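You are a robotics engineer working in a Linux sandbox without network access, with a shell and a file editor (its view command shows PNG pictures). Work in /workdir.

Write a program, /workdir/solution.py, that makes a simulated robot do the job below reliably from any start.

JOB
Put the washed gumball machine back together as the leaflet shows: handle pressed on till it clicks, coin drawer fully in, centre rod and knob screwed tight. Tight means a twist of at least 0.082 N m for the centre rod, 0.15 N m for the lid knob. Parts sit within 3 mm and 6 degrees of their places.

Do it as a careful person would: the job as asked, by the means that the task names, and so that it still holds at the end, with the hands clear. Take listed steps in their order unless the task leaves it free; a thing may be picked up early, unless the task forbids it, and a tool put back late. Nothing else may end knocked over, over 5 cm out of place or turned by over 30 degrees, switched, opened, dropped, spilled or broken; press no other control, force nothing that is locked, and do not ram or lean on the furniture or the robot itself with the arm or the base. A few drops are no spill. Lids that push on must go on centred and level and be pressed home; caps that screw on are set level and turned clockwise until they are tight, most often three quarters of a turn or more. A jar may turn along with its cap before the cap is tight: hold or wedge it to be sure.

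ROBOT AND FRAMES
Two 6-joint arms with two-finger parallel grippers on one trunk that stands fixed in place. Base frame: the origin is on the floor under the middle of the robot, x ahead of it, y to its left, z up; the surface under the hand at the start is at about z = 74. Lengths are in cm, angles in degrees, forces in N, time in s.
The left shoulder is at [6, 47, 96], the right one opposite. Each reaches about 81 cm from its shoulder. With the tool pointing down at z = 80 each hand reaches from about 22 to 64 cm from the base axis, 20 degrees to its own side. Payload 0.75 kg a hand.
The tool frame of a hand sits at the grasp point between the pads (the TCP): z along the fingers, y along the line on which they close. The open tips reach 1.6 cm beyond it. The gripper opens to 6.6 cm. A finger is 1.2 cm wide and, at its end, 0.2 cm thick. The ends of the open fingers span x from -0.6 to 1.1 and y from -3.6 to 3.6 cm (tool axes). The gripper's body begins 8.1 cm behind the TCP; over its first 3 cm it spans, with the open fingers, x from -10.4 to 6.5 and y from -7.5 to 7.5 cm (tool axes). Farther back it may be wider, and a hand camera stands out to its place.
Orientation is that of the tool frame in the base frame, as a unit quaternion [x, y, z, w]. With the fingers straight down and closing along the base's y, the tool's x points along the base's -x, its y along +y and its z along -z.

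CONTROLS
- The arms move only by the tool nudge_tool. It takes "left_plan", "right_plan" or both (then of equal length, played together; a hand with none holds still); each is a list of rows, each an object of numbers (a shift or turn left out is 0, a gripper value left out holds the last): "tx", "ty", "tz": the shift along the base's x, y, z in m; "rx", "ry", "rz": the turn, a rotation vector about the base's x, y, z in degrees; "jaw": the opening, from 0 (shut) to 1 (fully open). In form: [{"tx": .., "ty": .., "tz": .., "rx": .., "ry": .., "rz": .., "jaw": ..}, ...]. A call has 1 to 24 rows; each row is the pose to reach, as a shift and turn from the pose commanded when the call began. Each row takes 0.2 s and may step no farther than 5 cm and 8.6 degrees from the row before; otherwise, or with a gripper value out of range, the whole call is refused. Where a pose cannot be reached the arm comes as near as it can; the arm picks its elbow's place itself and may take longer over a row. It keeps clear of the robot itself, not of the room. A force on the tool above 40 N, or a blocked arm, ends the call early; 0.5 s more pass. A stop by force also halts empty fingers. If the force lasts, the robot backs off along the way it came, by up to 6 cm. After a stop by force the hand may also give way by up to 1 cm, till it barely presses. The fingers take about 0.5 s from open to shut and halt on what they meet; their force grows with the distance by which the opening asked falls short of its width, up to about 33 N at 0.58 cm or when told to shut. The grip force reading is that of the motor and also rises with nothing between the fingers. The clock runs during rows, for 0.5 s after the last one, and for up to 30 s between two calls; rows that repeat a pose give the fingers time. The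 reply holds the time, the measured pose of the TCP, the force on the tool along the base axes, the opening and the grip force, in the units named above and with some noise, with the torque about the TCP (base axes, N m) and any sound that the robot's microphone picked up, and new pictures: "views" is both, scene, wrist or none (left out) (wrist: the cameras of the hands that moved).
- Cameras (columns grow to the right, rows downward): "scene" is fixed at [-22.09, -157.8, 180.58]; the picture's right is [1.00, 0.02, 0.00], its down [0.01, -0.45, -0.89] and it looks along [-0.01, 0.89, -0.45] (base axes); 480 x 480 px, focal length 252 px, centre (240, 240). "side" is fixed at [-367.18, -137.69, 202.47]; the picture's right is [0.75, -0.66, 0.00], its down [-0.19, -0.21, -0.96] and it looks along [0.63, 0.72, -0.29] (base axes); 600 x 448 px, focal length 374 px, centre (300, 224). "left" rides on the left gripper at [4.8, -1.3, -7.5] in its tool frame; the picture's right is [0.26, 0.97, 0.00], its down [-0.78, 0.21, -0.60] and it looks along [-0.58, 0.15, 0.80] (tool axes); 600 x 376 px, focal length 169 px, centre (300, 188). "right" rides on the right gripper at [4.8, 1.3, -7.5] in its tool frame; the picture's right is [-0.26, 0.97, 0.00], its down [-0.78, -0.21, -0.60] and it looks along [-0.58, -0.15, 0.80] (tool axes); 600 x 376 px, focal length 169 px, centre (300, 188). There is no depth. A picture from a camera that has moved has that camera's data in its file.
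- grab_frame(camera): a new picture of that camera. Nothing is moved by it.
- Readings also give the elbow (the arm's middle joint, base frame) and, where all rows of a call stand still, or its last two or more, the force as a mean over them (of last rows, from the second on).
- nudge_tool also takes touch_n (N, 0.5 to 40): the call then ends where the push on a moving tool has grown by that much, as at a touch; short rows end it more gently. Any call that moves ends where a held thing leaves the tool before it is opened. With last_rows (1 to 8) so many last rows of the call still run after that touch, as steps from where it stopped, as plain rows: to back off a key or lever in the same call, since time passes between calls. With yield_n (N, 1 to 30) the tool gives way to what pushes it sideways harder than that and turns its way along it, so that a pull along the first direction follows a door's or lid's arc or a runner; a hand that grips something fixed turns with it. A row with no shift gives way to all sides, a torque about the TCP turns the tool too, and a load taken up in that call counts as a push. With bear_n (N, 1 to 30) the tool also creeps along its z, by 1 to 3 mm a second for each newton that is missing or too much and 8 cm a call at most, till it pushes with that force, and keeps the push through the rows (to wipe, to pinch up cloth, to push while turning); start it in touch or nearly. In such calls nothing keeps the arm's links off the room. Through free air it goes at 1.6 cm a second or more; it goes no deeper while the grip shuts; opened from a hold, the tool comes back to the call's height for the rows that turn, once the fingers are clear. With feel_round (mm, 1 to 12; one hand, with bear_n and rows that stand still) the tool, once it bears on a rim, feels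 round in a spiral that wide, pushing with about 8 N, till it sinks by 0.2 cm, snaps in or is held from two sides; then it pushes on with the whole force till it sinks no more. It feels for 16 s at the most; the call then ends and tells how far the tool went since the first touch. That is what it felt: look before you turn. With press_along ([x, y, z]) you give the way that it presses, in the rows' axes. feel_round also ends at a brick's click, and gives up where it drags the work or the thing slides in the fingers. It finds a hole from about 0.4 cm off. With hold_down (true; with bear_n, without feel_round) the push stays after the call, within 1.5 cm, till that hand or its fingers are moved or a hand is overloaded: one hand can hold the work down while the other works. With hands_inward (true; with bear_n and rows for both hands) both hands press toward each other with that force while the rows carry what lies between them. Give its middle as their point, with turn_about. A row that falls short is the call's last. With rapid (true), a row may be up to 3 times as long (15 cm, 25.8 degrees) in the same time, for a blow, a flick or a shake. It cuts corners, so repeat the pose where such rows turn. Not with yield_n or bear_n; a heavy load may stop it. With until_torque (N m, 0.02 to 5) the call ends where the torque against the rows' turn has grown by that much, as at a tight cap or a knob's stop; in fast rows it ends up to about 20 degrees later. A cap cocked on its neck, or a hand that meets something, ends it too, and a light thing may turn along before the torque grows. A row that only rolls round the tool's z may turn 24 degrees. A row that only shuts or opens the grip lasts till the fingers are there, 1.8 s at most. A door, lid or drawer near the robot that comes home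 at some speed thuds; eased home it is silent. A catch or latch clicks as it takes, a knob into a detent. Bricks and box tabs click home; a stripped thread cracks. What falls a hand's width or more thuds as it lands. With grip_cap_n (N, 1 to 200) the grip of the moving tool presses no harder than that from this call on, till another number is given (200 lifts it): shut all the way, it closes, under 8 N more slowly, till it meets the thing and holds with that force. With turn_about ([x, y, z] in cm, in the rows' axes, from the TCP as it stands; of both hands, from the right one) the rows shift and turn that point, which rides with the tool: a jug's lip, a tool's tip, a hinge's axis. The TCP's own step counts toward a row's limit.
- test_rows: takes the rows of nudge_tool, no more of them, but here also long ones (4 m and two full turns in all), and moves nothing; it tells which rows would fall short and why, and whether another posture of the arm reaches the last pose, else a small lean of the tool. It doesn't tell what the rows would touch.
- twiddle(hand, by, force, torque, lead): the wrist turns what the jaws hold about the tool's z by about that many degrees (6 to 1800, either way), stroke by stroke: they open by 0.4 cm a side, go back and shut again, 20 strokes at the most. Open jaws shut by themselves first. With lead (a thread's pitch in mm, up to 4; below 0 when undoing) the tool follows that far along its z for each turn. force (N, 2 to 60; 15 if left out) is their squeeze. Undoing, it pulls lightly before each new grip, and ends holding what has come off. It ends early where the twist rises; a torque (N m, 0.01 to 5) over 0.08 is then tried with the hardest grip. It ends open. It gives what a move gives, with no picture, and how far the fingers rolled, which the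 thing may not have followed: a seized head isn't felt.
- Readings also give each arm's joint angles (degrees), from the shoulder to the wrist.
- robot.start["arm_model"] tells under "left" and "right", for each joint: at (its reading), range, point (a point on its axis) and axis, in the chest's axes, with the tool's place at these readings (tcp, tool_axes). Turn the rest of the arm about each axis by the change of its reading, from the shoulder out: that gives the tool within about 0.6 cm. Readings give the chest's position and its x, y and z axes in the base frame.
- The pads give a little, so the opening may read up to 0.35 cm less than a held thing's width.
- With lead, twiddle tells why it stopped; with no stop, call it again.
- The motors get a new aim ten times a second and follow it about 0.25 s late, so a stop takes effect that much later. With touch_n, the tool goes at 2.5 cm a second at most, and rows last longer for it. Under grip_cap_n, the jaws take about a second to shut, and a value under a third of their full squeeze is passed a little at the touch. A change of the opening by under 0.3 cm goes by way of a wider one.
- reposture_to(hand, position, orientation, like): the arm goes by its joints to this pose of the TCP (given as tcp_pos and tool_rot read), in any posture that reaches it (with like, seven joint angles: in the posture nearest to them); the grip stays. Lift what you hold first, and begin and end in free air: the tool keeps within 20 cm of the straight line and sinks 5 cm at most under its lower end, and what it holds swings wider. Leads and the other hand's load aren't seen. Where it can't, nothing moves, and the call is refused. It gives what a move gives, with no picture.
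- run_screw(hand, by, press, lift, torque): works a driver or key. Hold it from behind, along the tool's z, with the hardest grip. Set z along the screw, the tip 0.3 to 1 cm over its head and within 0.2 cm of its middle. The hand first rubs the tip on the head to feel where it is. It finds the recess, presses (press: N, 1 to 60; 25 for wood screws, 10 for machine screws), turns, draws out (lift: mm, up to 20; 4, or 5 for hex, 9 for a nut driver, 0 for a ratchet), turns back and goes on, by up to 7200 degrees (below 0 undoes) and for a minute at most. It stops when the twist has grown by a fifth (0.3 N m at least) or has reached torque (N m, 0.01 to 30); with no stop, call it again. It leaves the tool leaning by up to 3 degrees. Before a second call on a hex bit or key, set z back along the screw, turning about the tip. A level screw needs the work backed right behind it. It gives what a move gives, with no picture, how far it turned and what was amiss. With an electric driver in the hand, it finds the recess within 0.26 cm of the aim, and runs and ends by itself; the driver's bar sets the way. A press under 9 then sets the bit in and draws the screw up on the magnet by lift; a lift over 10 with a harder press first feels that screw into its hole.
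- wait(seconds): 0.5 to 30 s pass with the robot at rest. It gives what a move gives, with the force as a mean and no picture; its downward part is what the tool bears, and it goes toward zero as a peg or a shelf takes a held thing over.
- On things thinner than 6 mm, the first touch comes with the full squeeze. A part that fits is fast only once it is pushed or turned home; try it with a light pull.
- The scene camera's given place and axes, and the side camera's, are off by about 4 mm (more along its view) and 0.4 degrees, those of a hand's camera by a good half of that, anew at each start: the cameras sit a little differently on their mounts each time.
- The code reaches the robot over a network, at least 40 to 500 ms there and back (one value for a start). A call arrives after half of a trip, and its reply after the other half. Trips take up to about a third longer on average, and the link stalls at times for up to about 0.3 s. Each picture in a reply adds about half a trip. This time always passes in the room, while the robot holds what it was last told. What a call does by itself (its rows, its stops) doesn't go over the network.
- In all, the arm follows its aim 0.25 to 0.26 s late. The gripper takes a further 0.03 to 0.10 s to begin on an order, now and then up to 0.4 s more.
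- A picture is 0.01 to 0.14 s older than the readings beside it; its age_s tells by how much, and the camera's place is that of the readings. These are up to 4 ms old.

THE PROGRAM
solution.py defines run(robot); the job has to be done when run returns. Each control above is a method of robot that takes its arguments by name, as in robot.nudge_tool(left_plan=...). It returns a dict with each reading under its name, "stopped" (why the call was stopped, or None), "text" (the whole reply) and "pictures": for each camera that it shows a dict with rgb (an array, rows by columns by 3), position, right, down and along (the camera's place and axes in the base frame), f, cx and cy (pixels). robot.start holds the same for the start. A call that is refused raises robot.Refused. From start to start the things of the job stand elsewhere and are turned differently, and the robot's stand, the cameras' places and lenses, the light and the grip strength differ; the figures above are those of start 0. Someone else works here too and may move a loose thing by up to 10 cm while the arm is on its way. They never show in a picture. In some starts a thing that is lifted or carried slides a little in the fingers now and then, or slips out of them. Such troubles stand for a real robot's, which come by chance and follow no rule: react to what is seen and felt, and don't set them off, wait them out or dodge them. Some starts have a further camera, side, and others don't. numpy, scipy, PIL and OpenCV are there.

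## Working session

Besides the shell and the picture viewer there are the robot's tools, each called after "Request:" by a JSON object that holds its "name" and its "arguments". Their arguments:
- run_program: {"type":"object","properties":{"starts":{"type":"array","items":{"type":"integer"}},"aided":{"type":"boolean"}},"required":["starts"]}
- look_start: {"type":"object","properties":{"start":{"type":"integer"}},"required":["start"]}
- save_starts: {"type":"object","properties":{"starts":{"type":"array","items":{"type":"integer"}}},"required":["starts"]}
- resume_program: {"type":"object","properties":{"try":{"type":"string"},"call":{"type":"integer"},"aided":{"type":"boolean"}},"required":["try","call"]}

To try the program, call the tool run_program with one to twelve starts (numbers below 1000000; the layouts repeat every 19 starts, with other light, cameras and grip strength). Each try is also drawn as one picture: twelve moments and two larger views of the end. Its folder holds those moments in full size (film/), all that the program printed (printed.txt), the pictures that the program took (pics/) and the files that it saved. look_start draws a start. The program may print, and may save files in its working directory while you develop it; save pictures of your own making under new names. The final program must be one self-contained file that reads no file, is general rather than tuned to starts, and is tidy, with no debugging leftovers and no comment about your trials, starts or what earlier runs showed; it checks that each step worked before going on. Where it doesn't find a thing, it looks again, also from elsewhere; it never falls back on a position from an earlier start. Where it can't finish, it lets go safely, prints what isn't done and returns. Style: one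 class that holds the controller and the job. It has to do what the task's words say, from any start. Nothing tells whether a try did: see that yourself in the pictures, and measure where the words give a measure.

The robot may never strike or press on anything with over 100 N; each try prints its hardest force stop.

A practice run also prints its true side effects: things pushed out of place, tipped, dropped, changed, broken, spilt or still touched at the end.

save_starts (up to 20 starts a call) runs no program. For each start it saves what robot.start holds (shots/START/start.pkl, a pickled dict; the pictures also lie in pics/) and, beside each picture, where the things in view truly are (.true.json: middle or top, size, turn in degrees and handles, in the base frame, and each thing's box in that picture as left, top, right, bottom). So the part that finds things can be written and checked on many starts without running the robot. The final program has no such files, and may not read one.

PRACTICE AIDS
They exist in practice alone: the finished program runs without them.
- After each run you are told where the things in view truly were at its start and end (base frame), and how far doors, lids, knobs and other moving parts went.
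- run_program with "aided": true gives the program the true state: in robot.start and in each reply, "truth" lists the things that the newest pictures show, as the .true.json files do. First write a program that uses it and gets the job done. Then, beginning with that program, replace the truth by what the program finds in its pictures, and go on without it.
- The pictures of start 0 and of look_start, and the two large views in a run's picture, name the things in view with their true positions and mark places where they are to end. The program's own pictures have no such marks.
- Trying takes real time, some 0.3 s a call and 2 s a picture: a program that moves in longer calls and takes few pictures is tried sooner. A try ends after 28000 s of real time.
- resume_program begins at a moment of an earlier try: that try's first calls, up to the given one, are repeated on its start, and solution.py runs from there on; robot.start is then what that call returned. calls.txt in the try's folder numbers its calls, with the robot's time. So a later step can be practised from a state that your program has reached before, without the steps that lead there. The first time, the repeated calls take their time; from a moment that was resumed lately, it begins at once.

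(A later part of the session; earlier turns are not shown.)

```bash
cd /workdir; wc src/*.py; cat src/f_holds.py
```

```text
   111    456   3346 src/a_head.py
   144   1088   7193 src/b_shapes.py
   151   1047   8323 src/c_parts.py
   144   1016   6929 src/d_arm.py
   249   1760  13477 src/e_vision.py
   130   1238   9302 src/f_holds.py
   502   3381  29411 src/g_core.py
   254   2137  17691 src/h_planning.py
   178    987   9557 src/i_handling.py
   326   2020  17765 src/j_fitting.py
   249   1884  16192 src/k_finding.py
    67    283   3008 src/y_job.py
     4      3     46 src/z_run.py
  2509  17300 142240 total


# ---------------------------------------------------------------- how the parts are held and put in

ROUND, FLATS = np.arange(0, 360, 20), np.arange(30, 390, 60)
CENTRED = np.array([0.08, 0, 0.8])  # a pinch on the wrist's axis, for what is screwed
TIPS = np.array([0.37, 0, 1.25])  # a pinch for what lies very low
GLOBE_RIM = np.array([0, 3.85, 9.75])
LEANS = np.array([-58, -50, -40, -25, -10, 0, 10, 20, 30, 40, 47])
LOW, UPRIGHT, SKEWS = LEANS[:2], LEANS[2:], (0, -22, 22)


def grasps(contact, width, azimuths, leans=LEANS, about=(0,), skews=(0,), best=5, spare=1.8, final=True, pinch=PINCH,
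           extra=0.0):
    """Grasps in a part's frame. The fingertips meet at contact and close along y turned by the azimuth; the hand
    leans away from its camera's side; about repeats all that round the part's axis. The hand may approach skewed,
    and then turns the part as it shuts. Only final grasps can fit the part."""
    about, azimuth, lean, skew = grid(about, azimuths, leans, skews)
    fields = dict(tool=(4, 4), approach=(4, 4), pinch=3, cost=(), width=(), opening=(), about=(), lean=(), skew=(), final=())
    found = np.recarray(len(lean), [(name, bool if name == 'final' else float, shape) for name, shape in fields.items()])
    found.tool, found.approach = (spin(Z, about) @ pose(contact) @ spin(Z, azimuth + k * skew) @ spin(Y, 180 + lean) @ pose(-pinch)
                                  for k in (0, 1))
    found.cost = np.minimum(((lean - best) / 25) ** 2, np.abs(lean - best) / 15) + np.abs(skew) / 6 + extra
    found.width, found.opening = width, np.minimum(width + spare + 0.6 * (skew != 0), OPEN)
    found.final, found.pinch, found.about, found.lean, found.skew = final, pinch, about, lean, skew
    return found


def hub_grasps(height, width, leans):
    return [grasps((0, 0, height), width, ROUND, leans), grasps((0, 0, height), width, ROUND, np.setdiff1d(LEANS, leans), final=False)]


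def all_round(contact, width, azimuth, leans=np.arange(-180, 180, 15)):
    """Grasps from round one closing line, for a part that has tumbled."""
    return np.concatenate([grasps(contact, width, [azimuth + 90 - 90 * s], s * leans, spare=1.6, final=False, pinch=TIPS, extra=3)
                           for s in (1, -1)])


GRASPS = {name: np.concatenate(families).view(np.recarray) for name, families in dict(
    body=[grasps((0, 5.15, 7.2), 0.7, [0, 180], np.r_[UPRIGHT, 54, 60], about=[0, 90, 180, 270], spare=2.3)],
    drawer=[grasps((3.2, 0, 1.45), 1.12, [0], [25, 30, 35, 40, 45], best=38),
            grasps((-1.2, 0, 1.4), 3.96, [0, 180], skews=SKEWS, final=False),
            grasps((-3.9, 0, 1.6), 0.3, [90, 270], UPRIGHT, final=False),
            grasps((3.5, 0, 1.45), 1.12, [180], LOW, skews=(0, -22, 22, -40, 40), final=False, extra=1),
            grasps((-3, 0, 1.5), 3.96, [0], LOW, skews=(0, -20, 20, -35, 35), final=False, extra=1),
            grasps((-1.05, 1.5, 1.5), 5.99, [270], LOW, final=False, extra=5),
            grasps((-1.05, -1.5, 1.5), 5.99, [90], LOW, final=False, extra=5), all_round((-2.3, 0, 1.1), 3.96, 0)],
    chute=[grasps((0, -0.1, 1.4), 3.1, [270], [25, 30, 35, 40, 45], best=35),
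           grasps((0, -0.2, 1.5), 3.1, [270], LEANS[5:], skews=SKEWS, final=False),
           grasps((0, -0.2, 1.5), 3.1, [90], LEANS[:6], skews=SKEWS, final=False),
           grasps((0, 1.31, 1.9), 5, [90, 270], spare=1.6, final=False),
           grasps((0, 1.31, 3), 0.38, [0, 180], skews=SKEWS, final=False),
           all_round((0, 1.31, 1.9), 5, 90), all_round((0, -0.2, 1.3), 3.1, 270, np.arange(60, 140, 15))],
    plate=[grasps((0, 1.66, 1.25), 3, [90], [30, 35, 40, 45], best=42),
           grasps((0, 1.66, 1.25), 3, [90, 270], skews=SKEWS, final=False),
           grasps((0, 1.66, 1.3), 1.33, [0, 180], spare=1.3, final=False), all_round((0, 0.5, 0.25), 5, 90)],
    handle=[grasps((0, 0, 1.75), 3.8, [90], [25, 30, 35, 40, 45], about=[0, 180], best=36),
            grasps((0, 0, 1.75), 3.8, [90, 270], final=False),
            grasps((0, 0, 1.85), 1.08, [0, 180], skews=(0, -25, 25, -45, 45), final=False), all_round((0, 0, 1.65), 3.8, 90)],
    wheel=hub_grasps(1.75, 2.78, UPRIGHT), baffle=hub_grasps(1.1, 2.26, UPRIGHT), lid=hub_grasps(1.95, 2.64, UPRIGHT[:5]),
    rod=[grasps((0, 0, 10), 1.21, FLATS, [0], best=0, pinch=CENTRED),
         grasps((0, 0, 10), 1.21, FLATS, [-62, -54, -47, -40, -30, -20, 58], skews=(0, -18, 18), best=0, extra=2.5),
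         grasps((0, 0, 10), 1.4, [0], [-62, -54, -47, -40], pinch=TIPS, extra=3),
         *[all_round((0, 0, along), 1.4, 180, np.arange(30, 155, 15)) for along in (7, 5, 9, 3, 10.7)]],
    ring=[grasps((0, 5.24, height), 0.45, [0, 180], leans, about=ROUND, spare=1.6)
          for height, leans in ((1.55, [-10, 0, 10]), (1.65, [-40, -25, 20, 30, 40, 47]))],
    globe=[grasps(GLOBE_RIM, 0.3, [0, 180], np.r_[UPRIGHT, 54], about=ROUND, spare=2.2)],
    knob=[grasps((0, 0, 1.05), 2.56, ROUND, [0], pinch=CENTRED), grasps((0, 0, 0.9), 2.56, ROUND, final=False),
          all_round((0, 0, 0.85), 2.56, 90)]).items()}


def stage(out, aside=(0, 0, 0), tilt=(0, 0, 0), within=0.05):
    """A pose on the way in: how far the nose is before the entry, its offset and tilt, and its tolerance (body's axes)."""
    return SimpleNamespace(out=out, aside=np.array(aside), tilt=np.array(tilt), within=np.array(within))


def entry(way, gates, play, clear=0, nose=(0, 0, 0), stages=None, guide='body', spare=1.2, wiggle=0, rim=0):
    """From its seat a part comes out along way (body's frame); it passes narrow places at the gates and is free beyond
    them and clear. Its nose (own frame) goes in first, with about this play, by these stages. Guide is the part that
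    it has to be lined up with, spare how far the fingers may open on it, wiggle how far it is turned to find a notch,
    and rim the radius of an edge that may catch on one side."""
    stages = stages or [stage(0.17, within=0.05 + 0.07 * np.abs(way)), stage(-0.45, within=0.25 + 0.021 * rim)]
    return SimpleNamespace(way=way, gates=gates, play=np.array(play), clear=max([clear] + gates), nose=nose, stages=stages,
                           guide=guide, spare=spare, wiggle=wiggle, rim=rim)


DOWN_THE_FACE = [stage(0.75, (0, -0.25, 0), within=(0.2, 0.15, 0.3)),
                 stage(0.25, (0, -0.25, 0), within=(0.15, 0.15, 0.12)),
                 stage(0.2, (0, 0.1, 0), within=(0.04, 0.17, 0.12)),
                 stage(-0.4, (0, 0.1, 0), within=0.22)]
CORNER_FIRST = [stage(0.2, (0, -0.25, -0.3), (0, -7, 4.5), (0.15, 0.12, 0.1)),
                stage(-0.17, (0, -0.25, -0.3), (0, -7, 4.5), (0.08, 0.2, 0.2)),
                stage(-0.17, (0, 0.3, 0.6), (0, -7, 4.5), (0.15, 0.25, 0.25)),
                stage(-0.8, (0, 0.25, 0.95), (0, -1, 2), 0.55)]
EDGE_FIRST = [stage(0.25, (0, -0.55, 0), (-5, 0, 0), (0.1, 0.15, 0.15)),
              stage(-0.3, (0, -0.55, 0), (-5, 0, 0), (0.15, 0.2, 0.15)),
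              stage(-0.35, (0, 0.4, 0), (-5, 0, 0), (0.2, 0.35, 0.2)),
              stage(-0.9, (0, 0.3, 0), within=0.5)]
LEVEL = (0.11, 0.11, 0)
ENTRIES = dict(
    drawer=entry(X, [5.71], (0, 0.1, 0.1), nose=(-4.05, 1.98, 2.19), stages=CORNER_FIRST),
    chute=entry(Z, [8], (0.12, 0, 0), nose=(0, 1.5, 0), stages=DOWN_THE_FACE),
    plate=entry(Z, [4.6], (0.12, 0, 0), nose=(0, -2.4, 0), stages=DOWN_THE_FACE, spare=0.4),
    handle=entry(-Y, [0.9], (0.08, 0, 0.08), stages=[stage(0.4, within=(0.05, 0.15, 0.05)), stage(-0.6)], guide='plate'),
    wheel=entry(Z, [2.8, 2], LEVEL), baffle=entry(Z, [0.8], LEVEL, wiggle=6, rim=4.6), rod=entry(Z, [2.1], LEVEL),
    ring=entry(Z, [0.4], LEVEL, 13.4, rim=4.7), globe=entry(Z, [0.9], (0.2, 0.2, 0), 12.7, (0, 4.8, 0), EDGE_FIRST),
    lid=entry(Z, [2, 0.7], LEVEL, 3, guide='rod'), knob=entry(Z, [], LEVEL, 0.7, guide='rod'))
# A thread starts this far above its seat. So many strokes must stop, each followed by a brisk turn in which the fingers
# may slip, before the part is tried with the proof torque (N m).
THREADS = dict(rod=SimpleNamespace(start=0.6, stops=1, brisk_turn=0, proof=0.14),
               knob=SimpleNamespace(start=0.7, stops=3, brisk_turn=45, proof=0.16))
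# How a part may sit askew: raised by so much, and tilted by so much about a point this high up its axis.
PERCHES = dict(wheel=[(0.45, 6, 0), (0.6, 14, 0)], baffle=[(0.45, 6, 0), (0.4, 12, 0), (0.3, 20, 0)], ring=[(0.45, 6, 0)],
               globe=[(0.45, 6, 0), (0.5, 10, 5)], lid=[(0.45, 6, 0), (1, 12, 1), (2, 24, 1)], knob=[(0.45, 6, 0)])
LEAST_WORTH = dict(wheel=0.5, baffle=0.45, ring=0.42, globe=0.42, lid=0.55)  # the empty seat fits nearly so well
HANGING = ('ring', 'globe')  # held by their wall, so that they sag in the fingers
HUBBED = ('wheel', 'baffle')  # held by a round hub, so that they may twist in the fingers


def symmetries(name):
    """The turns of the body's frame that leave the part's seat as it is."""
    seat = PARTS[name].seat
    return seat @ spin(Z, np.arange(0, 360, 20 if name == 'rod' else PARTS[name].period or 20)) @ inverse(seat)


def is_home(name, miss):
    """Whether a part that is this step away from its seat counts as in place."""
    period = PARTS[name].period
    turned = period and name not in THREADS and abs(wrap(miss[5], period)) > 5
    return norm(miss[:3]) < 0.3 and norm(miss[3:5]) < 3.5 and not turned
```

```bash
cd /workdir; cat src/c_parts.py; cat src/y_job.py src/z_run.py
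```

```text
# ---------------------------------------------------------------- the parts
# Each part's frame lies under its middle as it stands on the table. The body's front is its -y side.

def rectangle(x0, x1, y0, y1, z=0.0, normal=(0, 0, 0)):
    return lines([(x0, y0, z), (x1, y0, z), (x1, y1, z), (x0, y1, z)], normal, closed=True)


def mirrored(x0, x1, *rest, **rounding):
    return join(box(x0, x1, *rest, **rounding), box(-x1, -x0, *rest, **rounding))


def body_shape():
    half, bore, floor, notch = 5.5, 4.8, 6.2, 0.95
    start = np.degrees(np.arcsin(notch / bore))
    rim = arc(bore, 9, start, 180 - start, pieces=12)
    inner = rim[:, :2]
    outer = inner * half / np.abs(inner).max(1)[:, None]
    outer[[0, 3, 9, 12]] = (half, notch), (half, half), (-half, half), (-half, notch)
    cut = [(x, y, z) for x in (inner[0, 0], half) for y, z in ((-notch, 9), (-notch, 8.2), (notch, 8.2), (notch, 9))]
    wall = join(*[plain(prism([inner[i], outer[i], outer[i + 1], inner[i + 1]], floor, 9)) for i in range(12)],
                plain(box(bore, half, -notch, notch, floor, 8.2)), lines(rim), lines(cut[:4]), lines(cut[4:]),
                lines([cut[3], cut[7], (half, 5.1, 9)]), lines([cut[0], cut[4], (half, -5.1, 9)]),
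                lines([(-5.1, half, 9), (5.1, half, 9)]))
    sides = box(-half, half, -half, half, 0, 9, side=0.44)[1][np.arange(12) % 3 != 1]
    front, flank = spin(X, 90), spin(Z, 90) @ spin(X, 90)
    return join(plain(box(-half, half, -half, half, 0, floor)), wall, placed(spin(Z, 180), wall), (NO_FACES, sides),
                lines(arc(bore - 0.02, floor)), lines(arc(1.12, floor + 0.02, centre=(0, -3), pieces=16)),
                lathe([(0.71, floor), (0.71, 8.2), (0.31, 8.2), (0.31, 8.19)], 10),
                placed(flank, join(rectangle(-4.02, 4.02, 3.84, 6.43, half, Z), rectangle(-2.1, 2.1, 0.6, 2.9, half, Z))),
                placed(front, rectangle(-1.3, 1.3, 1.18, 3.38, half, Z)),
                mirrored(2.6, 3.11, -6, -half, 0, 8.5), mirrored(2.1, 3.11, -6.3, -6, 0, 8.5),
                box(-2.6, 2.6, -6.3, -half, 0, 0.5))


def drawer_shape():
    return join(box(-4.05, 1.68, -1.98, 1.98, 0, 2.19, side=0.25), box(1.68, 1.94, -2.4, 2.4, 0, 2.7),
                box(1.94, 4.05, -0.56, 0.56, 0.75, 2.17, side=0.1, top=0.1, foot=0.1), rectangle(-3.8, 1.42, -1.72, 1.72, 2.19))


def chute_shape():
    frame = join(mirrored(1.28, 2.5, 1.12, 1.5, 0, 3.4), box(-2.5, 2.5, 1.12, 1.5, 0, 0.73),
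                 box(-2.5, 2.5, 1.12, 1.5, 2.88, 3.4), box(-1.27, 1.27, -1.5, 1.12, 0.17, 0.4))
    window = join(*[placed(spin(X, 90), rectangle(-1.28, 1.28, 0.73, 2.88, -y)) for y in (1.12, 1.5)])
    return join(plain(frame), wire(box(-2.5, 2.5, 1.12, 1.5, 0, 3.4)), window,
                mirrored(1.27, 1.55, -1.5, 1.12, 0.17, 2.16), box(-1.27, 1.27, -1.5, -1.2, 0.17, 1.38))


def plate_shape():
    shaft = join(lathe([(0.9, 0.39), (0.9, 0.7), (0, 0.7)]), box(-0.3, 0.3, -0.3, 0.3, 0.7, 1.6, top=0.08))
    return join(box(-2.5, 2.5, -2.39, 2.39, 0, 0.39), box(-1.5, 1.5, 1, 2.33, 0.39, 1.68, side=0.06, top=0.06),
                rectangle(-1.42, 1.42, 1.08, 2.3, 1.69), placed(shift(0, -0.91), shaft))


def handle_shape():
    return join(box(-1.9, 1.9, -0.54, 0.54, 1.12, 2.39, side=0.25, top=0.25, foot=0.25),
                box(-0.7, 0.7, -0.7, 0.7, 0, 1.06))


def wheel_shape():
    holes = [placed(spin(Z, a), lines(arc(1.1, 1, centre=(3, 0), pieces=14))) for a in (0, 120, 240)]
    return join(lathe([(4.6, 0), (4.6, 1), (1.39, 1), (1.39, 1.98), (0.83, 1.98), (0.83, 0)]), *holes)


def baffle_shape():
    half = join(box(4.55, 5.4, -0.85, 0.85, 0, 0.29), rectangle(-1.39, 1.39, 1.62, 3.89, 0.29))
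    return join(lathe([(4.6, 0), (4.6, 0.29), (1.13, 0.29), (1.13, 1.5), (0.5, 1.5), (0.5, 0)]),
                half, placed(spin(Z, 180), half))


def rod_shape():
    return join(lathe([(0.3, 0), (0.3, 2.1)], 8), prism(carry(spin(Z, np.arange(30, 360, 60)), X * 0.7)[:, :2], 2.1, 11.45),
                lathe([(0.3, 11.45), (0.3, 13.9), (0, 14)], 8))


def rest_shape():
    return join(box(-3, 3, -3, 3, 0, 0.5), lathe([(1.59, 0.5), (1.59, 3), (0, 3)]))


def ring_shape():
    return lathe([(4.7, 0), (4.7, 0.3), (5.5, 0.3), (5.5, 1.6), (4.95, 1.6), (4.95, 0.7), (4.2, 0.7), (4.2, 0.27)], 32)


def globe_shape():
    outer = np.array([(4.8, 0), (4.8, 1.07), (5.56, 2), (6.11, 3.2), (6.34, 4.4), (6.23, 5.6), (5.88, 6.8), (5.02, 7.9),
                      (3.99, 9.25), (3.99, 10)])
    inner = outer - (0.29, 0)
    shell, lining = lathe(np.r_[inner[:1], outer, inner[::-1], outer[:1]], crease=179)[1], lathe(inner)[1]
    return NO_FACES, np.r_[shell[shell[:, 12] != 0], lining[lining[:, 12] < 0]]


def lid_shape():
    return lathe([(4.55, 0), (4.55, 0.89), (1.32, 1.23), (1.32, 2.31), (0.39, 2.31), (0.39, 1)])


def knob_shape():
    return lathe([(0.36, 0.6), (0.36, 0), (1.28, 0), (1.28, 1.38), (0.85, 1.7), (0, 1.8)])


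def solid(x, y, z, rounded=False):
    """Upright block, or cylinder, between the given bounds; the hands keep clear of these."""
    low, high = np.transpose([(-v, v) if np.isscalar(v) else v for v in (x, y, z)]).astype(float)
    return SimpleNamespace(middle=(low + high) / 2, half=(high - low) / 2, radius=rounded * (high[0] - low[0]) / 2)


def disc(radius, z0, z1):
    return solid(radius, radius, (z0, z1), rounded=True)


def resting(shape, tumble):
    """The pose in which a shape lies on the table after this turn, with its middle over the origin."""
    corners = shape[0].reshape(-1, 3) @ turn(tumble).T
    low, high = corners.min(0), corners.max(0)
    return pose(-np.r_[(low + high)[:2] / 2, low[2]], turn(tumble))


def is_tumbled(place):
    return place[2, 2] < 0.85


def part(title, shape, spacing, solids, seat=None, period=360, contrast=3.0, tumbles=(), standing=np.eye(4)):
    """Seat is the part's pose in the finished machine, period the turn after which it looks the same (0: round).
    Its lies on the table are the standing one, and those after each of the tumbles that it may take if it falls."""
    return SimpleNamespace(title=title, shape=shape, model=sampled(shape, spacing, contrast), solids=solids, seat=seat, period=period,
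                           reach=norm(shape[1][:, :2]).max(), lies=[standing] + [resting(shape, tumble) for tumble in tumbles])


PARTS = dict(
    body=part('body', body_shape(), 0.4, [solid(5.5, 5.5, (0, 9)), solid(3.1, (-6.3, -5.5), (0, 8.5))], np.eye(4)),
    drawer=part('coin drawer', drawer_shape(), 0.2, [solid((-4.05, 1.94), 2.4, (0, 2.7)), solid((1.94, 4.05), 0.6, (0, 2.2))],
                shift(3.84, 0, 0.6), tumbles=[(0, -90, 0), (90, -7, 0), (-90, -7, 0), (0, -175, 0)]),
    chute=part('chute', chute_shape(), 0.2, [solid(2.5, (1.1, 1.5), (0, 3.4)), solid(1.55, 1.5, (0, 2.2))],
               shift(0, -7.06, 0.5), tumbles=[(-90, 0, 0), (90, 0, 0), (155, 0, 0), (31, 85, 0), (31, -85, 0)]),
    plate=part('coin plate', plate_shape(), 0.2, [solid(2.5, 2.4, (0, 0.4)), solid(1.5, (-1.3, 2.4), (0, 1.7))],
               shift(0, -5.555, 6.29) @ spin(X, 90), tumbles=[(-93, 0, 0), (178, 0, 0)]),
    handle=part('handle', handle_shape(), 0.12, [solid(1.9, 0.7, (0, 2.4))], shift(0, -6.255, 5.38) @ spin(X, 90), 180,
                tumbles=[(97, 0, 0), (0, 43, 0), (0, 90, 0), (180, 0, 0)]),
    wheel=part('dispensing wheel', wheel_shape(), 0.35, [disc(4.6, 0, 1), disc(1.4, 0, 2)], shift(z=6.2), 120),
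    baffle=part('baffle plate', baffle_shape(), 0.35, [disc(4.6, 0, 0.3), solid(5.4, 0.85, (0, 0.3)), disc(1.15, 0, 1.5)],
                shift(z=8.2), 180),
    rod=part('centre rod', rod_shape(), 0.25, [disc(0.7, 0, 14)], shift(z=7.6), 60, tumbles=[(0, 90, 0)], standing=shift(z=0.9)),
    ring=part('globe ring', ring_shape(), 0.4, [disc(5.5, 0, 1.6)], shift(z=8.6), 0),
    globe=part('globe', globe_shape(), 0.4, [disc(4.8, 0, 1), disc(6.4, 1, 8), disc(4.4, 8, 10)], shift(z=9.3), 0, 1.3),
    lid=part('lid', lid_shape(), 0.35, [disc(4.55, 0, 1.2), disc(1.32, 0, 2.3)], shift(z=18.6), 0),
    knob=part('lid knob', knob_shape(), 0.15, [disc(1.3, 0, 1.8)], shift(z=20.9), 0, tumbles=[(90, 0, 0), (180, 0, 0)]),
    rest=part('rod rest', rest_shape(), 0.3, [solid(3, 3, (0, 0.5)), disc(1.6, 0, 3)], period=90))


def nearest_lie(name, place):
    return max(PARTS[name].lies, key=lambda lie: lie[2, :3] @ place[2, :3])

    # ------------------------------------------------------------ the job

    def free_hand(self, arm, keep='rod'):
        """Takes a held part out of the machine and stands it back where it came from. The rod cannot stand, and is kept."""
        job, name = arm.job, arm.held
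        if job and name and norm(self.offset(job)) < job.door.clear + 1.5:
            before = self.tool(arm)
            self.slide(arm, pose(job.body[:3, :3] @ job.door.way * 0.8) @ before, pace=0.3, free=False)
            if norm((self.tool(arm) - before)[:3, 3]) > 0.35:
                self.slide(arm, self.aimed(job, job.door.clear + 2), pace=0.7, free=False)
            else:
                self.new_spot(name, self.tool(arm) @ arm.hold)
                self.lost.add(name)
                name = None
        if name == 'body':
            self.new_spot(name, self.tool(arm) @ arm.hold)
            self.lost.add(name)
        if name not in (None, 'body', keep):
            self.put_down(arm, *self.plan_return(arm))
        elif name != keep and self.tool(arm)[2, 3] < TABLE + 26:
            self.let_go(arm, 1.5, 3)

    def persist(self, step, *arguments):
        """Does a step; after a setback it frees the hands, looks for what was lost and tries again."""
        for setbacks in range(8):
            try:
                if setbacks:
                    for arm in sorted(self.arms.values(), key=lambda arm: bool(arm.held)):
                        self.free_hand(arm)
                if setbacks in (2, 5):
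                    self.lost |= {'body', self.under_way} & set(self.lying())
                    self.views = []
                for name in LOOKS:
                    if name in self.lost:
                        self.find(name)
                for name in set(self.lying()) - {'rod'}:
                    self.stand_up(name)
                return step(*arguments)
            except (RuntimeError, ValueError, self.robot.Refused) as trouble:
                self.report(trouble)
        raise RuntimeError('too many setbacks')

    def report(self, trouble):
        print('Setback: %s.' % trouble)

    def assemble(self):
        self.persist(self.survey)
        self.persist(self.map_table)
        for arm in reversed(self.arms.values()):
            self.persist(self.calibrate, arm)
        for names in STAGES:
            for k, name in enumerate(names):
                self.persist(self.install, name, names[k + 1:])

    def work(self):
        """Does the job, or as much of it as it can, and ends with the hands empty and clear."""
        try:
            self.assemble()
        except RuntimeError:
            print('Not done:', ', '.join(PARTS[name].title for names in STAGES for name in names if name not in self.fitted))
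        for arm in self.arms.values():
            try:
                self.free_hand(arm, keep='')
                self.park(arm)
            except (RuntimeError, ValueError, self.robot.Refused) as trouble:
                self.report(trouble)


def run(robot):
    Assembler(robot).work()
```

```bash
cd /workdir; cat src/i_handling.py; cat dev/devbase.py dev/xw.py dev/common.py | head -150
```

```text
    # ------------------------------------------------------------ picking up and putting down

    def sight(self, arm, name, doubt=None, needed=True):
        """Takes a picture and gives the part's pose; doubt tells how far it may have been pushed since the last look."""
        if doubt:
            self.new_spot(name, self.where(name), doubt)
        view = arm.view = self.picture(arm)
        if arm.held:
            self.check_held(view)
        if name in self.turn_evidence and not self.in_machine(name):
            self.check_turn(view, name)
        place, spot = self.measure(view, name), self.spots[name]
        if place is None and name == 'body' and arm.held not in HANGING:
            self.new_spot(name, self.where(name), (0.9, 0.9, 7))
            place = self.measure(view, name)
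        if place is None:
            self.spots[name] = spot
            if needed:
                self.absences += [(name, self.where(name)[:3, 3])] * (name != 'body' and (name not in self.homes or self.in_machine(name)))
                self.lose(name, 'is not where it was')
        if not arm.job:
            self.watch(view, name)
        return self.where(name) if place is None else place

    def check_held(self, view, doubt=None):
        arm = self.arms[view.side]
        if not self.measure_held(view, doubt) and arm.gap < 0.6 * arm.held_gap:
            self.lose_hold(arm)

    def take(self, name, plan):
        """Shuts the fingers on a part."""
        arm, grasp, self.views = plan.arm, plan.grasp, []
        if not self.other(arm).held:
            self.park(self.other(arm))
        self.travel(arm, plan.before, grasp.opening)
        for back in (1.8, 0):
            place = self.sight(arm, name) @ grasp.approach @ inverse(grasp.tool)
            if self.lost and not self.other(arm).held:
                raise RuntimeError('something has been moved')
            self.slide(arm, place @ grasp.tool @ shift(z=-back))
        self.settle(arm, place @ grasp.tool, within=0.08, tries=5)
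        self.touched.add(name)
        if grasp.skew:  # gently at first, since a hard pinch on a slant would shoot the part away
            self.grip(arm, 0, 4)
        self.grip(arm, 0, 7 if grasp.skew and arm.gap > grasp.width + 0.25 else 200)
        arm.grasp = grasp
        if not max(-0.45, 0.05 - grasp.width) < arm.gap - grasp.width < (0.8 if name in ('body', 'ring') else 0.35 + abs(grasp.skew) / 18):
            self.absences += [(name, self.where(name)[:3, 3])] * bool(self.in_machine(name))
            self.lose(name, 'was missed')
        pinch = pose(grasp.pinch)
        astray = step_between(pinch, inverse(self.tool(arm)) @ place @ grasp.tool @ pinch)
        if name != 'body':
            astray *= (1, 0, 1, 0, 1, 0)  # the fingers centre and square a light part
        if name == 'ring':
            astray[1] = np.sign(inverse(grasp.tool)[1, 3]) * min(grasp.width - arm.gap, 0) / 2  # a finger may rest on its ledge
        arm.hold = moved(pinch, astray) @ inverse(grasp.tool @ pinch)
        arm.held, arm.held_gap, arm.clearness = name, arm.gap, 0.6
        if grasp.skew and arm.gap > grasp.width + 0.05:  # it has jammed before it was turned square
            view, unturned = self.picture(arm), step_between(arm.hold, inverse(grasp.approach))
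            fits = [self.fit_held(view, hold, spread(0.15, 2.5)) for hold in moved(arm.hold, np.outer(np.linspace(0, 1, 6), unturned))]
            arm.hold = max(fits, key=lambda found: found.evidence).hold

    def pick(self, name, plan):
        arm, way = plan.arm, self.way_out(name)
        home = self.homes.get(name) if self.in_machine(name) else self.where(name)
        self.take(name, plan)
        self.homes[name] = home
        self.turn_evidence.pop(name, None)
        self.slide(arm, pose(way) @ self.tool(arm), pace=1, free=False)
        self.check_held(self.picture(arm), GRIPPED)

    def let_go(self, arm, spare=1.8, back=4):
        """Takes the load off the arm, opens the fingers and backs off."""
        self.follow(arm, self.angles(arm)[None], free=False)
        arm.held = arm.job = None
        self.grip(arm, arm.gap + spare)
        tools = self.tool(arm) @ shift(z=-np.linspace(0, back, 9))
        within_reach = np.cumprod(leeway(posture_near(arm.side, tools, self.angles(arm))) > -8).sum()
        self.slide(arm, tools[max(within_reach - 1, 0)], free=False)

    def put_down(self, arm, target, near):
        """Stands the held part on the table; near is a posture like the one needed above the target."""
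        name = arm.held
        self.travel(arm, posture_near(arm.side, shift(z=3) @ target @ inverse(arm.hold), near))
        self.check_held(self.picture(arm))
        self.slide(arm, shift(z=0.5) @ target @ inverse(arm.hold), pace=1)
        self.slide(arm, shift(z=-0.2) @ target @ inverse(arm.hold), pace=0.3, free=False)
        self.new_spot(name, self.tool(arm) @ arm.hold, (0.4, 0.4, 4), nearest_lie(name, target))
        self.let_go(arm)
        self.sight(arm, name)

    def move(self, name, plan):
        """Puts a part down elsewhere on the table."""
        if not np.isfinite(plan.cost):
            raise RuntimeError('the %s is out of reach' % PARTS[name].title)
        self.pick(name, plan)
        self.put_down(plan.arm, plan.target, plan.there)

    def drag(self, plan):
        """Draws the body over the table by its wall; it is too heavy to lift."""
        arm = plan.arm
        self.take('body', plan)
        for leg in np.array_split(plan.way[1:], -(-len(plan.way[1:]) // 5)):
            hold, path = arm.hold, [self.angles(arm)]
            for place in leg:
                path.append(posture_near(arm.side, place @ inverse(hold), path[-1]))
            going = self.follow(arm, self.paced(arm, np.array(path), 1), free=False)
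            if not (self.measure_held(self.picture(arm), spread(0.3, 0.3, 0.1, 1.5, 1.5, 6)) and going):
                break
        now = self.tool(arm) @ arm.hold
        if 0.7 < norm((leg[-1] - now)[:2, 3]) < 3:
            self.slide(arm, shift(*1.6 * (leg[-1] - now)[:2, 3]) @ self.tool(arm), pace=1, free=False)
        self.new_spot('body', self.tool(arm) @ arm.hold, (0.6, 0.6, 6))
        self.let_go(arm, 2)
        self.sight(arm, 'body')

    def bring_body(self, names):
        """Clears the way and drags the body to where these parts are easy to fit."""
        for _ in range(5):
            station = self.plan_station(names)
            if len(station.way) < 2:
                return
            for name in station.hits:
                self.move(name, self.plan_move(name, station.way[-1], np.c_[station.way[:, :2, 3], np.full(len(station.way), SWEEP)]))
            plan = self.plan_drag(station.way)
            if len(plan.way) < 2:
                raise RuntimeError('the body is out of reach')
            self.drag(plan)
            if norm((self.where('body') - station.way[-1])[:2, 3]) < 1.5 and abs(heading(inverse(self.where('body')) @ station.way[-1])) < 10:
                return

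    def make_room(self, name, body=None):
        """Clears away what hinders taking a part, or fitting it into the body."""
        _, hits, circles = self.hindrances(name, body)
        for other in hits:
            self.move(other, self.plan_move(other, self.where('body'), circles))

    def stand_up(self, name):
        for _ in range(5):
            if not self.tumbled(name):
                return
            if name == 'knob' and self.where(name)[2, 2] < -0.9:  # it is round, so any side can be the one to end on top
                places, grasp = self.where(name) @ spin(Z, ROUND), GRASPS[name][GRASPS[name].tool[:, 1, 2] < -0.6]
                cost = [self.takings(arm, name, places, grasp)[1].min(1) for arm in self.arms.values()]
                self.new_spot(name, places[np.min(cost, 0).argmin()], (0.3, 0.3, 3))
            self.make_room(name)
            self.move(name, self.plan_move(name, self.where('body')))
        raise RuntimeError('the %s does not stand up' % PARTS[name].title)

    def fetch(self, name):
        """Picks a part up so that it can be fitted; first clears the way, and puts it down in a better place if need be."""
        self.make_room(name, self.where('body'))
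        self.make_room(name)
        if not any(np.isfinite(self.fittings(arm, name, self.where('body'))[2]).any() for arm in self.arms.values()):
            raise RuntimeError('there is no room to fit the %s' % PARTS[name].title)
        for limit in (7, 10, 14, np.inf):
            plan = self.plan_fitting(name, self.where('body'))[0]
            if plan.cost < limit:
                break
            detour = self.plan_move(name, self.where('body'))
            if plan.cost < detour.cost + 2:
                break
            self.move(name, detour)
        if not np.isfinite(plan.cost):
            raise RuntimeError('no grasp takes the %s into the machine' % PARTS[name].title)
        self.setbacks.append((plan.arm.side, plan.grasp.tool.tobytes()))
        self.pick(name, plan)
        job = self.begin_job(name, plan)
        job.arm.hold = job.arm.hold @ spin(Z, job.grasp.about)
        if self.homes.get(name) is not None:
            self.homes[name] = self.homes[name] @ spin(Z, job.grasp.about)
        job.turn = job.turn @ job.seat @ spin(Z, job.grasp.about) @ inverse(job.seat)
        return job

    def begin_job(self, name, plan):
        plan.name, plan.door, plan.seat, plan.body, plan.arm.job = name, ENTRIES[name], PARTS[name].seat, self.where('body'), plan
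        return plan


# ======== development only
import pickle, sys, time, traceback
np.set_printoptions(precision=2, suppress=True, linewidth=220)
NAMES={'gumball machine body':'body','coin drawer':'drawer','gumball chute':'chute','coin plate':'plate','turning handle':'handle','dispensing wheel':'wheel','baffle plate':'baffle','centre rod':'rod','globe ring':'ring','gumball globe':'globe','globe lid':'lid','lid knob':'knob','rod rest':'rest','leaflet':'leaflet'}
_LOG=[]; _REC=[]; _WR=[]; _OUT=[]; _DEV=SimpleNamespace(me=None,calls=0,truth={},pics=0)
def note(*a):
    me=_DEV.me
    _OUT.append('[%d c%d p%d] '%(me.reply['time_s'] if me and hasattr(me,'reply') else 0,_DEV.calls,_DEV.pics)+' '.join(('%.2f'%x if isinstance(x,(float,np.floating)) else str(x)) for x in a))
def true_pose(t):
    n=NAMES.get(t['name'],t['name'])
    return pose((t['centre'][0],t['centre'][1],t['foot_top_z'][0]))@spin(Z,t['yaw'])@shift(0,.4*(n=='body'))
class Spy:
    def __init__(s,robot): s.r=robot; s.start=robot.start; s.Refused=robot.Refused; s.keep(robot.start)
    def keep(s,r):
        for t in r.get('truth') or []: _DEV.truth[NAMES.get(t['name'],t['name'])]=t
        _DEV.now={NAMES.get(t['name'],t['name']):t for t in r.get('truth') or []}
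    def __getattr__(s,k):
        def f(*a,**kw):
            _DEV.calls+=1
            r=getattr(s.r,k)(*a,**kw)
            if k=='grab_frame':
                s.keep(r); _DEV.pics+=1; _DEV.rgb=r['pictures'][kw['camera']]
            extra=[l for l in r['text'].split('\n') if l and not l.startswith(('time_s','left_','right_','chest','left joints','right joints','truth','stops so far','head pan'))]
            if k!='grab_frame' and (extra or r['stopped']): note('  <%s>'%k,(' / '.join(extra) or r['stopped']).replace('(the readings are from after the stop)','')[:300])
            return r
        return f
_fit=fit
def fit(view,model,expected,doubt,blockers=NO_FACES):
    if sys._getframe(1).f_code.co_name=='examine': return _fit(view,model,expected,doubt,blockers)
    t=time.process_time(); f=_fit(view,model,expected,doubt,blockers)
    me=_DEV.me; name=next((k for k,p in PARTS.items() if p.model is model),'machine' if model is getattr(me,'machine',None) else 'other')
    if hasattr(view,'entry'):
        view.entry['fits'].append(dict(name=name,fitted=list(me.fitted),expected=expected,doubt=doubt,seen=f.seen,score=f.worth,worth=f.worth,evidence=f.evidence,blockers=blockers.astype('f2'),uv=edges_in(view,model,f.seen,blockers).uv.astype('f4'),knowledge=f.knowledge))
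    note('   fit',name,'pic',getattr(view,'number',-1),'score',f.worth,'weight',f.weight,'share',f.share,'off',step_between(expected,f.seen),'sd',np.sqrt(np.diag(doubt)).round(1))
    return f
class Dev(Assembler):
    def __init__(self,robot):
        _DEV.me=self; super().__init__(robot)
    def picture(self,arm):
        view=super().picture(arm); view.number=len(_LOG)
        view.entry=dict(side=arm.side,rgb=cv2.imencode('.png',_DEV.rgb['rgb'])[1],f=view.focal,centre=view.centre,read=view.read,gap=arm.gap,mount=self.mount(arm),camera=self.camera(view),truth=_DEV.now,fits=[],held=arm.held,hold=getattr(arm,'hold',None),call=_DEV.calls,lead=arm.aim-arm.read)
        _LOG.append(view.entry); return view
    def learn_friction(self,arm,way,shortfall,distance):
        _REC.append(dict(side=arm.side,way=way,short=shortfall,dist=distance,read=arm.read,fr=arm.friction.copy(),g=gravity_loads(arm.side,arm.read),held=arm.held)); super().learn_friction(arm,way,shortfall,distance)
    def send(self,arm,*a,**k):
        ok=super().send(arm,*a,**k); _WR.append(dict(side=arm.side,rows=np.array(a[0],'f4'),aim=arm.aim,read=arm.read,known=arm.aim_known,F=self.reply[arm.side+'_contact_force'],M=self.reply[arm.side+'_moment'],held=arm.held,ok=ok,call=_DEV.calls)); return ok
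    def offset(self,job,point=(0,0,0)):
        o=super().offset(job,point)
        if sys._getframe(1).f_code.co_name=='<genexpr>' and getattr(self,'_last',0)==_DEV.pics: return o
        self._last=_DEV.pics; note('     offset',sys._getframe(1).f_code.co_name,o,rotvec(inverse(job.body)@self.tool(job.arm)@job.arm.hold@inverse(job.seat)).round(1),(np.array(self.reply[job.arm.side+'_contact_force'])@job.body[:3,:3]).round(0)); return o
    def report(self,trouble):
        tb=traceback.extract_tb(trouble.__traceback__); note('TROUBLE',trouble,' < '.join('%s'%f.name for f in tb[::-1][:5])); print('T%d'%self.reply['time_s'],trouble)
    def roll(self,arm,angle,*a,**k):
        b=arm.read[5]; r=super().roll(arm,angle,*a,**k)
        if sys._getframe(1).f_code.co_name=='screw': note('    roll',angle,k,r,abs(arm.read[5]-b),'gap',arm.gap,'m',-np.array(self.reply[arm.side+'_moment'])@self.tool(arm)[:3,2])
        return r
    def stroke(self,arm):
        a=arm.read[5]; r=super().stroke(arm); note('    stroke',r,abs(arm.read[5]-a),'z',self.tool(arm)[2,3]-self.estimate[36],'gap',arm.gap); return r
    def move(self,name,plan):
        note('MOVE',name,plan.cost,getattr(plan,'target',np.eye(4))[:2,3],'up',getattr(plan,'target',np.eye(4))[2,:3]); super().move(name,plan); self.tell(name)
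    def drag(self,plan):
        e=plan.way[-1]; note('DRAG',plan.arm.side,e[:2,3],heading(e),plan.cost); super().drag(plan); note('  now',self.where('body')[:2,3],heading(self.where('body'))); self.tell('body')
    def take(self,name,plan):
        note('  take',name,plan.arm.side,'lean',plan.grasp.lean,'cost',getattr(plan,'cost',0)); super().take(name,plan); note('    gap',plan.arm.gap,'of',plan.grasp.width)
    def fetch(self,name):
        job=super().fetch(name); note('  fetched',name,'hold',step_between(inverse(job.grasp.tool)@spin(Z,job.grasp.about),job.arm.hold)); return job
    def inspect(self,arm,name,*a):
        r=super().inspect(arm,name,*a); note('  inspected',name,r); trel(name); return r
    def find(self,name):
        note('FIND',name); super().find(name); note('  found',self.where(name)[:3,3],heading(self.where(name))); self.tell(name)
    def identify(self,name,within):
        c=time.process_time(); r=super().identify(name,within); t=_DEV.truth.get(name)
        if name in self.touched and name not in self.lost:
            note('  identify',name,r,'lie',[k for k,l in enumerate(PARTS[name].lies) if np.array_equal(l,self.spots[name].lie)],self.middle(name)[:2],self.estimate[self.spots[name].at[2]],'views',[getattr(v,'number',0) for v in self.views],'cpu',time.process_time()-c)
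        elif name in self.spots and t and name not in self.lost:
            d=step_between(true_pose(t),self.where(name)); a=abs(wrap(d[5],PARTS[name].period)) if PARTS[name].period and name!='rod' else 0
            if norm(d[:2])>2.5 or a>10 or not r: note('  identify',name,r,d)
        else: note('  identify',name,r)
        return r
    def examine(self,name,place,lies):
        r=super().examine(name,place,lies)
        if name in self.touched: note('     examine',place[:2],'worth',r.worth,'ev',r.evidence,'lie',[k for k,l in enumerate(PARTS[name].lies) if l is r.lie],r.angle)
        return r
    def lose(self,name,why):
        note('  gaps',[a.gap for a in self.arms.values()]); super().lose(name,why)
    def stir(self,*a):
        note('    stir'); super().stir(*a)
    def install(self,name,*a):
        note('INSTALL',name); super().install(name,*a); note('DONE',name)
    def from_truth(self):
        for n,t in _DEV.truth.items():
            if n in PARTS and n not in self.spots: self.new_spot(n,true_pose(t),(.5,.5,4),lie=shift(z=.9*(n=='rod')))
    def tell(self,*names):
        for n in names:
            t=_DEV.now.get(n)
            if t: note('   truth',n,t['centre'],'yaw',t['yaw'],'tilt',t['tilt'],t['foot_top_z'])
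def checkpoint(label,**extra):
    me=_DEV.me; note('CHECKPOINT',label,'call',_DEV.calls)
    pickle.dump((_DEV.calls,_DEV.truth,{k:v for k,v in me.__dict__.items() if k not in('robot','reply') and not callable(v)},extra),open('cp_%s.pkl'%label,'wb'))
def restore(robot,path):
    import glob
    me=Dev.__new__(Dev); _DEV.me=me; _DEV.calls,_DEV.truth,state,_DEV.extra=pickle.load(open(glob.glob('/workdir/runs/'+path+'.pkl')[0],'rb')); me.__dict__.update(state); me.robot=Spy(robot)
    if 'right_tcp_pos' in robot.start: me.take_readings(robot.start)
    else: me.take_readings(me.robot.wait(seconds=.5))
    return me
def dev_run(robot,job,resume=None):
    t0=time.time(); me=None
    try:
        me=restore(robot,resume) if resume else Dev(Spy(robot)); job(me)
    except Exception: note('EXC',' < '.join('%s:%d'%(f.name,f.lineno) for f in traceback.extract_tb(sys.exc_info()[2])[::-1]),repr(sys.exc_info()[1])); print('EXC',repr(sys.exc_info()[1]))
    note('real',time.time()-t0,'cpu',time.process_time())
    open('notes.txt','w').write('\n'.join(_OUT)+'\n')
    pickle.dump(dict(log=_LOG,rec=_REC,wr=_WR,state=me and {k:v for k,v in me.__dict__.items() if k not in('robot','machine','reply','survey','views') and not callable(v)}),open('log.pkl','wb'))
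def area(me):
    P=np.array([me.where(n)[:2,3] for n in me.spots]); a,b=P.min(0)-5,P.max(0)+5; a[0]=min(a[0],24); me.work_area=np.array([a,(b[0]-8,a[1]),(b[0]-8,b[1]),(a[0],b[1])],np.float32)
def true_backdrop(t): return shift(t['centre'][0]-7,0,74)@spin(Y,25)
def run(robot): dev_run(robot,lambda me:me.work())

def trel(name):
    b,t=_DEV.now.get('body'),_DEV.now.get(name)
    if b and t: note('      TRUE',name,'in body',carry(inverse(true_pose(b)),t['centre']),'yaw',wrap(t['yaw']-b['yaw']),'tilt',t['tilt'],'body',b['centre'],b['yaw'],b['tilt'])
```

```bash
cd /workdir; cat dev/t_gl.py; cat dev/slips.py; for r in 037_start86 037_start84 036_start78; do echo == $r; grep -n -i -E "globe" runs/$r/notes.txt | grep -v -E "head pan|   fit |offset|examine|out of reach" | cut -c1-220 | head -20; done
```

```text
__name__='x'; exec(open('/workdir/dev/t_rod2.py').read())
for d in sorted(glob.glob('/workdir/runs/03[46]_start*')):
    load(d.split('/')[-1]); out=[]
    for i,e in enumerate(L):
        if e['held']=='globe' and 'globe' in e['truth']:
            fs=[f for f in e['fits'] if f['name']=='globe']
            nxt=L[i+1]['hold'] if i+1<len(L) else me.arms[e['side']].hold
            nxt=next((x['hold'] for x in L[i+1:] if x['side']==e['side']),me.arms[e['side']].hold)
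            p=e['camera']@inverse(e['mount'])@nxt
            out.append('%d:%d/%.0f(%.2f)'%(i,e['truth']['globe']['tilt'],angle_between(p[:3,2],Z),max(f['worth'] for f in fs) if fs else 0))
    print(d[-11:],' '.join(out[:6]))
exec(open('/workdir/dev/off.py').read())
import re
for f in sorted(sum([glob.glob('/workdir/runs/%s_*/'%r) for r in sys.argv[1].split(',')],[])):
    N=open(f+'notes.txt').read().split('\n'); W=None
    for k,l in enumerate(N):
        if ('left the tool' in l and any(' take ' in x for x in N[:k]) and any(' gap ' in x for x in N[:k])) or ('TROUBLE' in l and 'slipped' in l and not any('left the tool' in x for x in N[k-4:k])):
            c=int(re.search(r' c(\d+)',l)[1]); g=[x for x in N[:k] if ' gap ' in x and ' of ' in x][-1]; tk=[x for x in N[:k] if ' take ' in x][-1].split()[4]
            W=W or pickle.load(open(f+'log.pkl','rb'))['wr']; c0=int(re.search(r' c(\d+)',g)[1]); w=[x for x in W if c0<x['call']<=c]
            P=[tool_at(x['side'],x['read'])[:3,3] for x in w]
            tr=[x for x in N[k:] if 'truth '+tk in x][:1]
            print(f[-12:],tk,'dt',int(l[1:].split()[0])-int(g[1:].split()[0]),'calls',c-c0,re.search(r'<\w+>( stopped in row \d+)?',l+'<x>')[0],[p.round(0) for p in P[-1:]],tr and tr[0].split('truth')[1][:60])
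== 037_start86
598:[1107 c530 p130] INSTALL globe
599:[1107 c530 p130]   take globe left lean 30.00 cost 2.99
621:[1132 c543 p133]   fetched globe hold [-0.08 -1.15  0.49 -7.62  0.96  2.77]
624:[1137 c544 p133] TROUBLE the globe slipped out of the fingers lose < lose < lose_hold < command < send
625:[1143 c548 p133] FIND globe
627:[1146 c550 p134]   identify globe False
630:[1150 c552 p135]   identify globe False
633:[1162 c555 p136]   identify globe False
636:[1167 c557 p137]   identify globe False
641:[1174 c559 p138]   identify globe False
646:[1179 c561 p139]   identify globe False
650:[1192 c564 p140]   identify globe False lie [0] [25.43 19.68] 4.41 views [133, 134, 135, 136, 137, 138, 139] cpu 1.86
652:[1192 c564 p140]    truth globe [26.0, 18.5, 79.0] yaw -163.00 tilt 180 [74.0, 84.0]
653:[1192 c564 p140] INSTALL globe
654:[1192 c564 p140]   take globe left lean 30.00 cost 2.83
657:[1203 c566 p141] TROUBLE the globe is not where it was lose < lose < sight < take < take
663:[1220 c573 p142] FIND globe
666:[1238 c577 p143]   identify globe False lie [0] [29.  18.5] -7.26 views [141, 142] cpu 0.41
669:[1243 c579 p144]   identify globe False lie [0] [29.  18.5] -7.02 views [141, 142, 143] cpu 0.79
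671:[1247 c581 p145]   identify globe False lie [0] [28.5 19. ] -2.72 views [141, 142, 143, 144] cpu 0.71
== 037_start84
721:[1305 c592 p139] INSTALL globe
722:[1305 c592 p139]   take globe left lean 54.00 cost 6.18
735:[1334 c606 p142]   fetched globe hold [-0.59  0.19 -0.36  0.6   4.32  0.55]
738:[1339 c607 p142] TROUBLE the globe slipped out of the fingers lose < lose < lose_hold < command < send
739:[1339 c607 p142] FIND globe
744:[1353 c612 p143]   identify globe True lie [0] [58.41  0.92] 0.11 views [142] cpu 0.70
746:[1353 c612 p143]    truth globe [58.5, -0.4, 79.0] yaw 139.00 tilt 0 [74.0, 84.0]
747:[1353 c612 p143] INSTALL globe
748:[1353 c612 p143]   take globe right lean 40.00 cost 4.01
761:[1370 c620 p146]   fetched globe hold [-0.15 -0.26 -0.04 -2.24 -0.65 -2.32]
883:[1424 c645 p153]   inspected globe [ 0.04 -0.1   0.02 -0.84 -0.45  0.11]
884:[1424 c645 p153]       TRUE globe in body [-0.24  0.04 14.3 ] yaw -60.00 tilt 0 body [38.8, -9.2, 78.5] -119.00 0
885:[1424 c645 p153] DONE globe
== 036_start78
588:[1316 c541 p129] INSTALL globe
589:[1316 c541 p129]   take globe left lean 30.00 cost 2.15
602:[1341 c552 p132]   fetched globe hold [-0.   -0.69  0.28 -4.67 -0.69 -2.06]
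605:[1345 c553 p132] TROUBLE the globe slipped out of the fingers lose < lose < lose_hold < command < send
606:[1345 c553 p132] FIND globe
609:[1355 c557 p133]   identify globe True lie [0] [52.7  22.27] -5.61 views [132] cpu 0.53
611:[1355 c557 p133]    truth globe [53.1, 22.7, 79.0] yaw 65.00 tilt 0 [74.0, 84.0]
612:[1355 c557 p133] INSTALL globe
613:[1355 c557 p133]   take globe left lean 30.00 cost 2.13
619:[1385 c570 p135] TROUBLE the globe slipped out of the fingers lose < lose < lose_hold < command < send
627:[1417 c580 p137] FIND globe
632:[1437 c583 p138]   identify globe True lie [0] [50.61 24.21] 2.26 views [135, 136, 137] cpu 1.57
634:[1437 c583 p138]    truth globe [51.0, 24.7, 79.0] yaw 66.00 tilt 0 [74.0, 84.0]
635:[1437 c583 p138] INSTALL globe
636:[1437 c583 p138]   take globe left lean 30.00 cost 2.11
649:[1461 c593 p141]   fetched globe hold [ 0.11 -0.6   0.17 -4.06 -1.11 -2.28]
765:[1506 c611 p147]   inspected globe [ 0.15 -0.08 -0.07 -0.46 -0.88 -0.13]
766:[1506 c611 p147]       TRUE globe in body [ 0.01  0.1  14.3 ] yaw 105.00 tilt 0 body [33.9, -3.6, 78.5] -126.00 0
767:[1506 c611 p147] DONE globe
```

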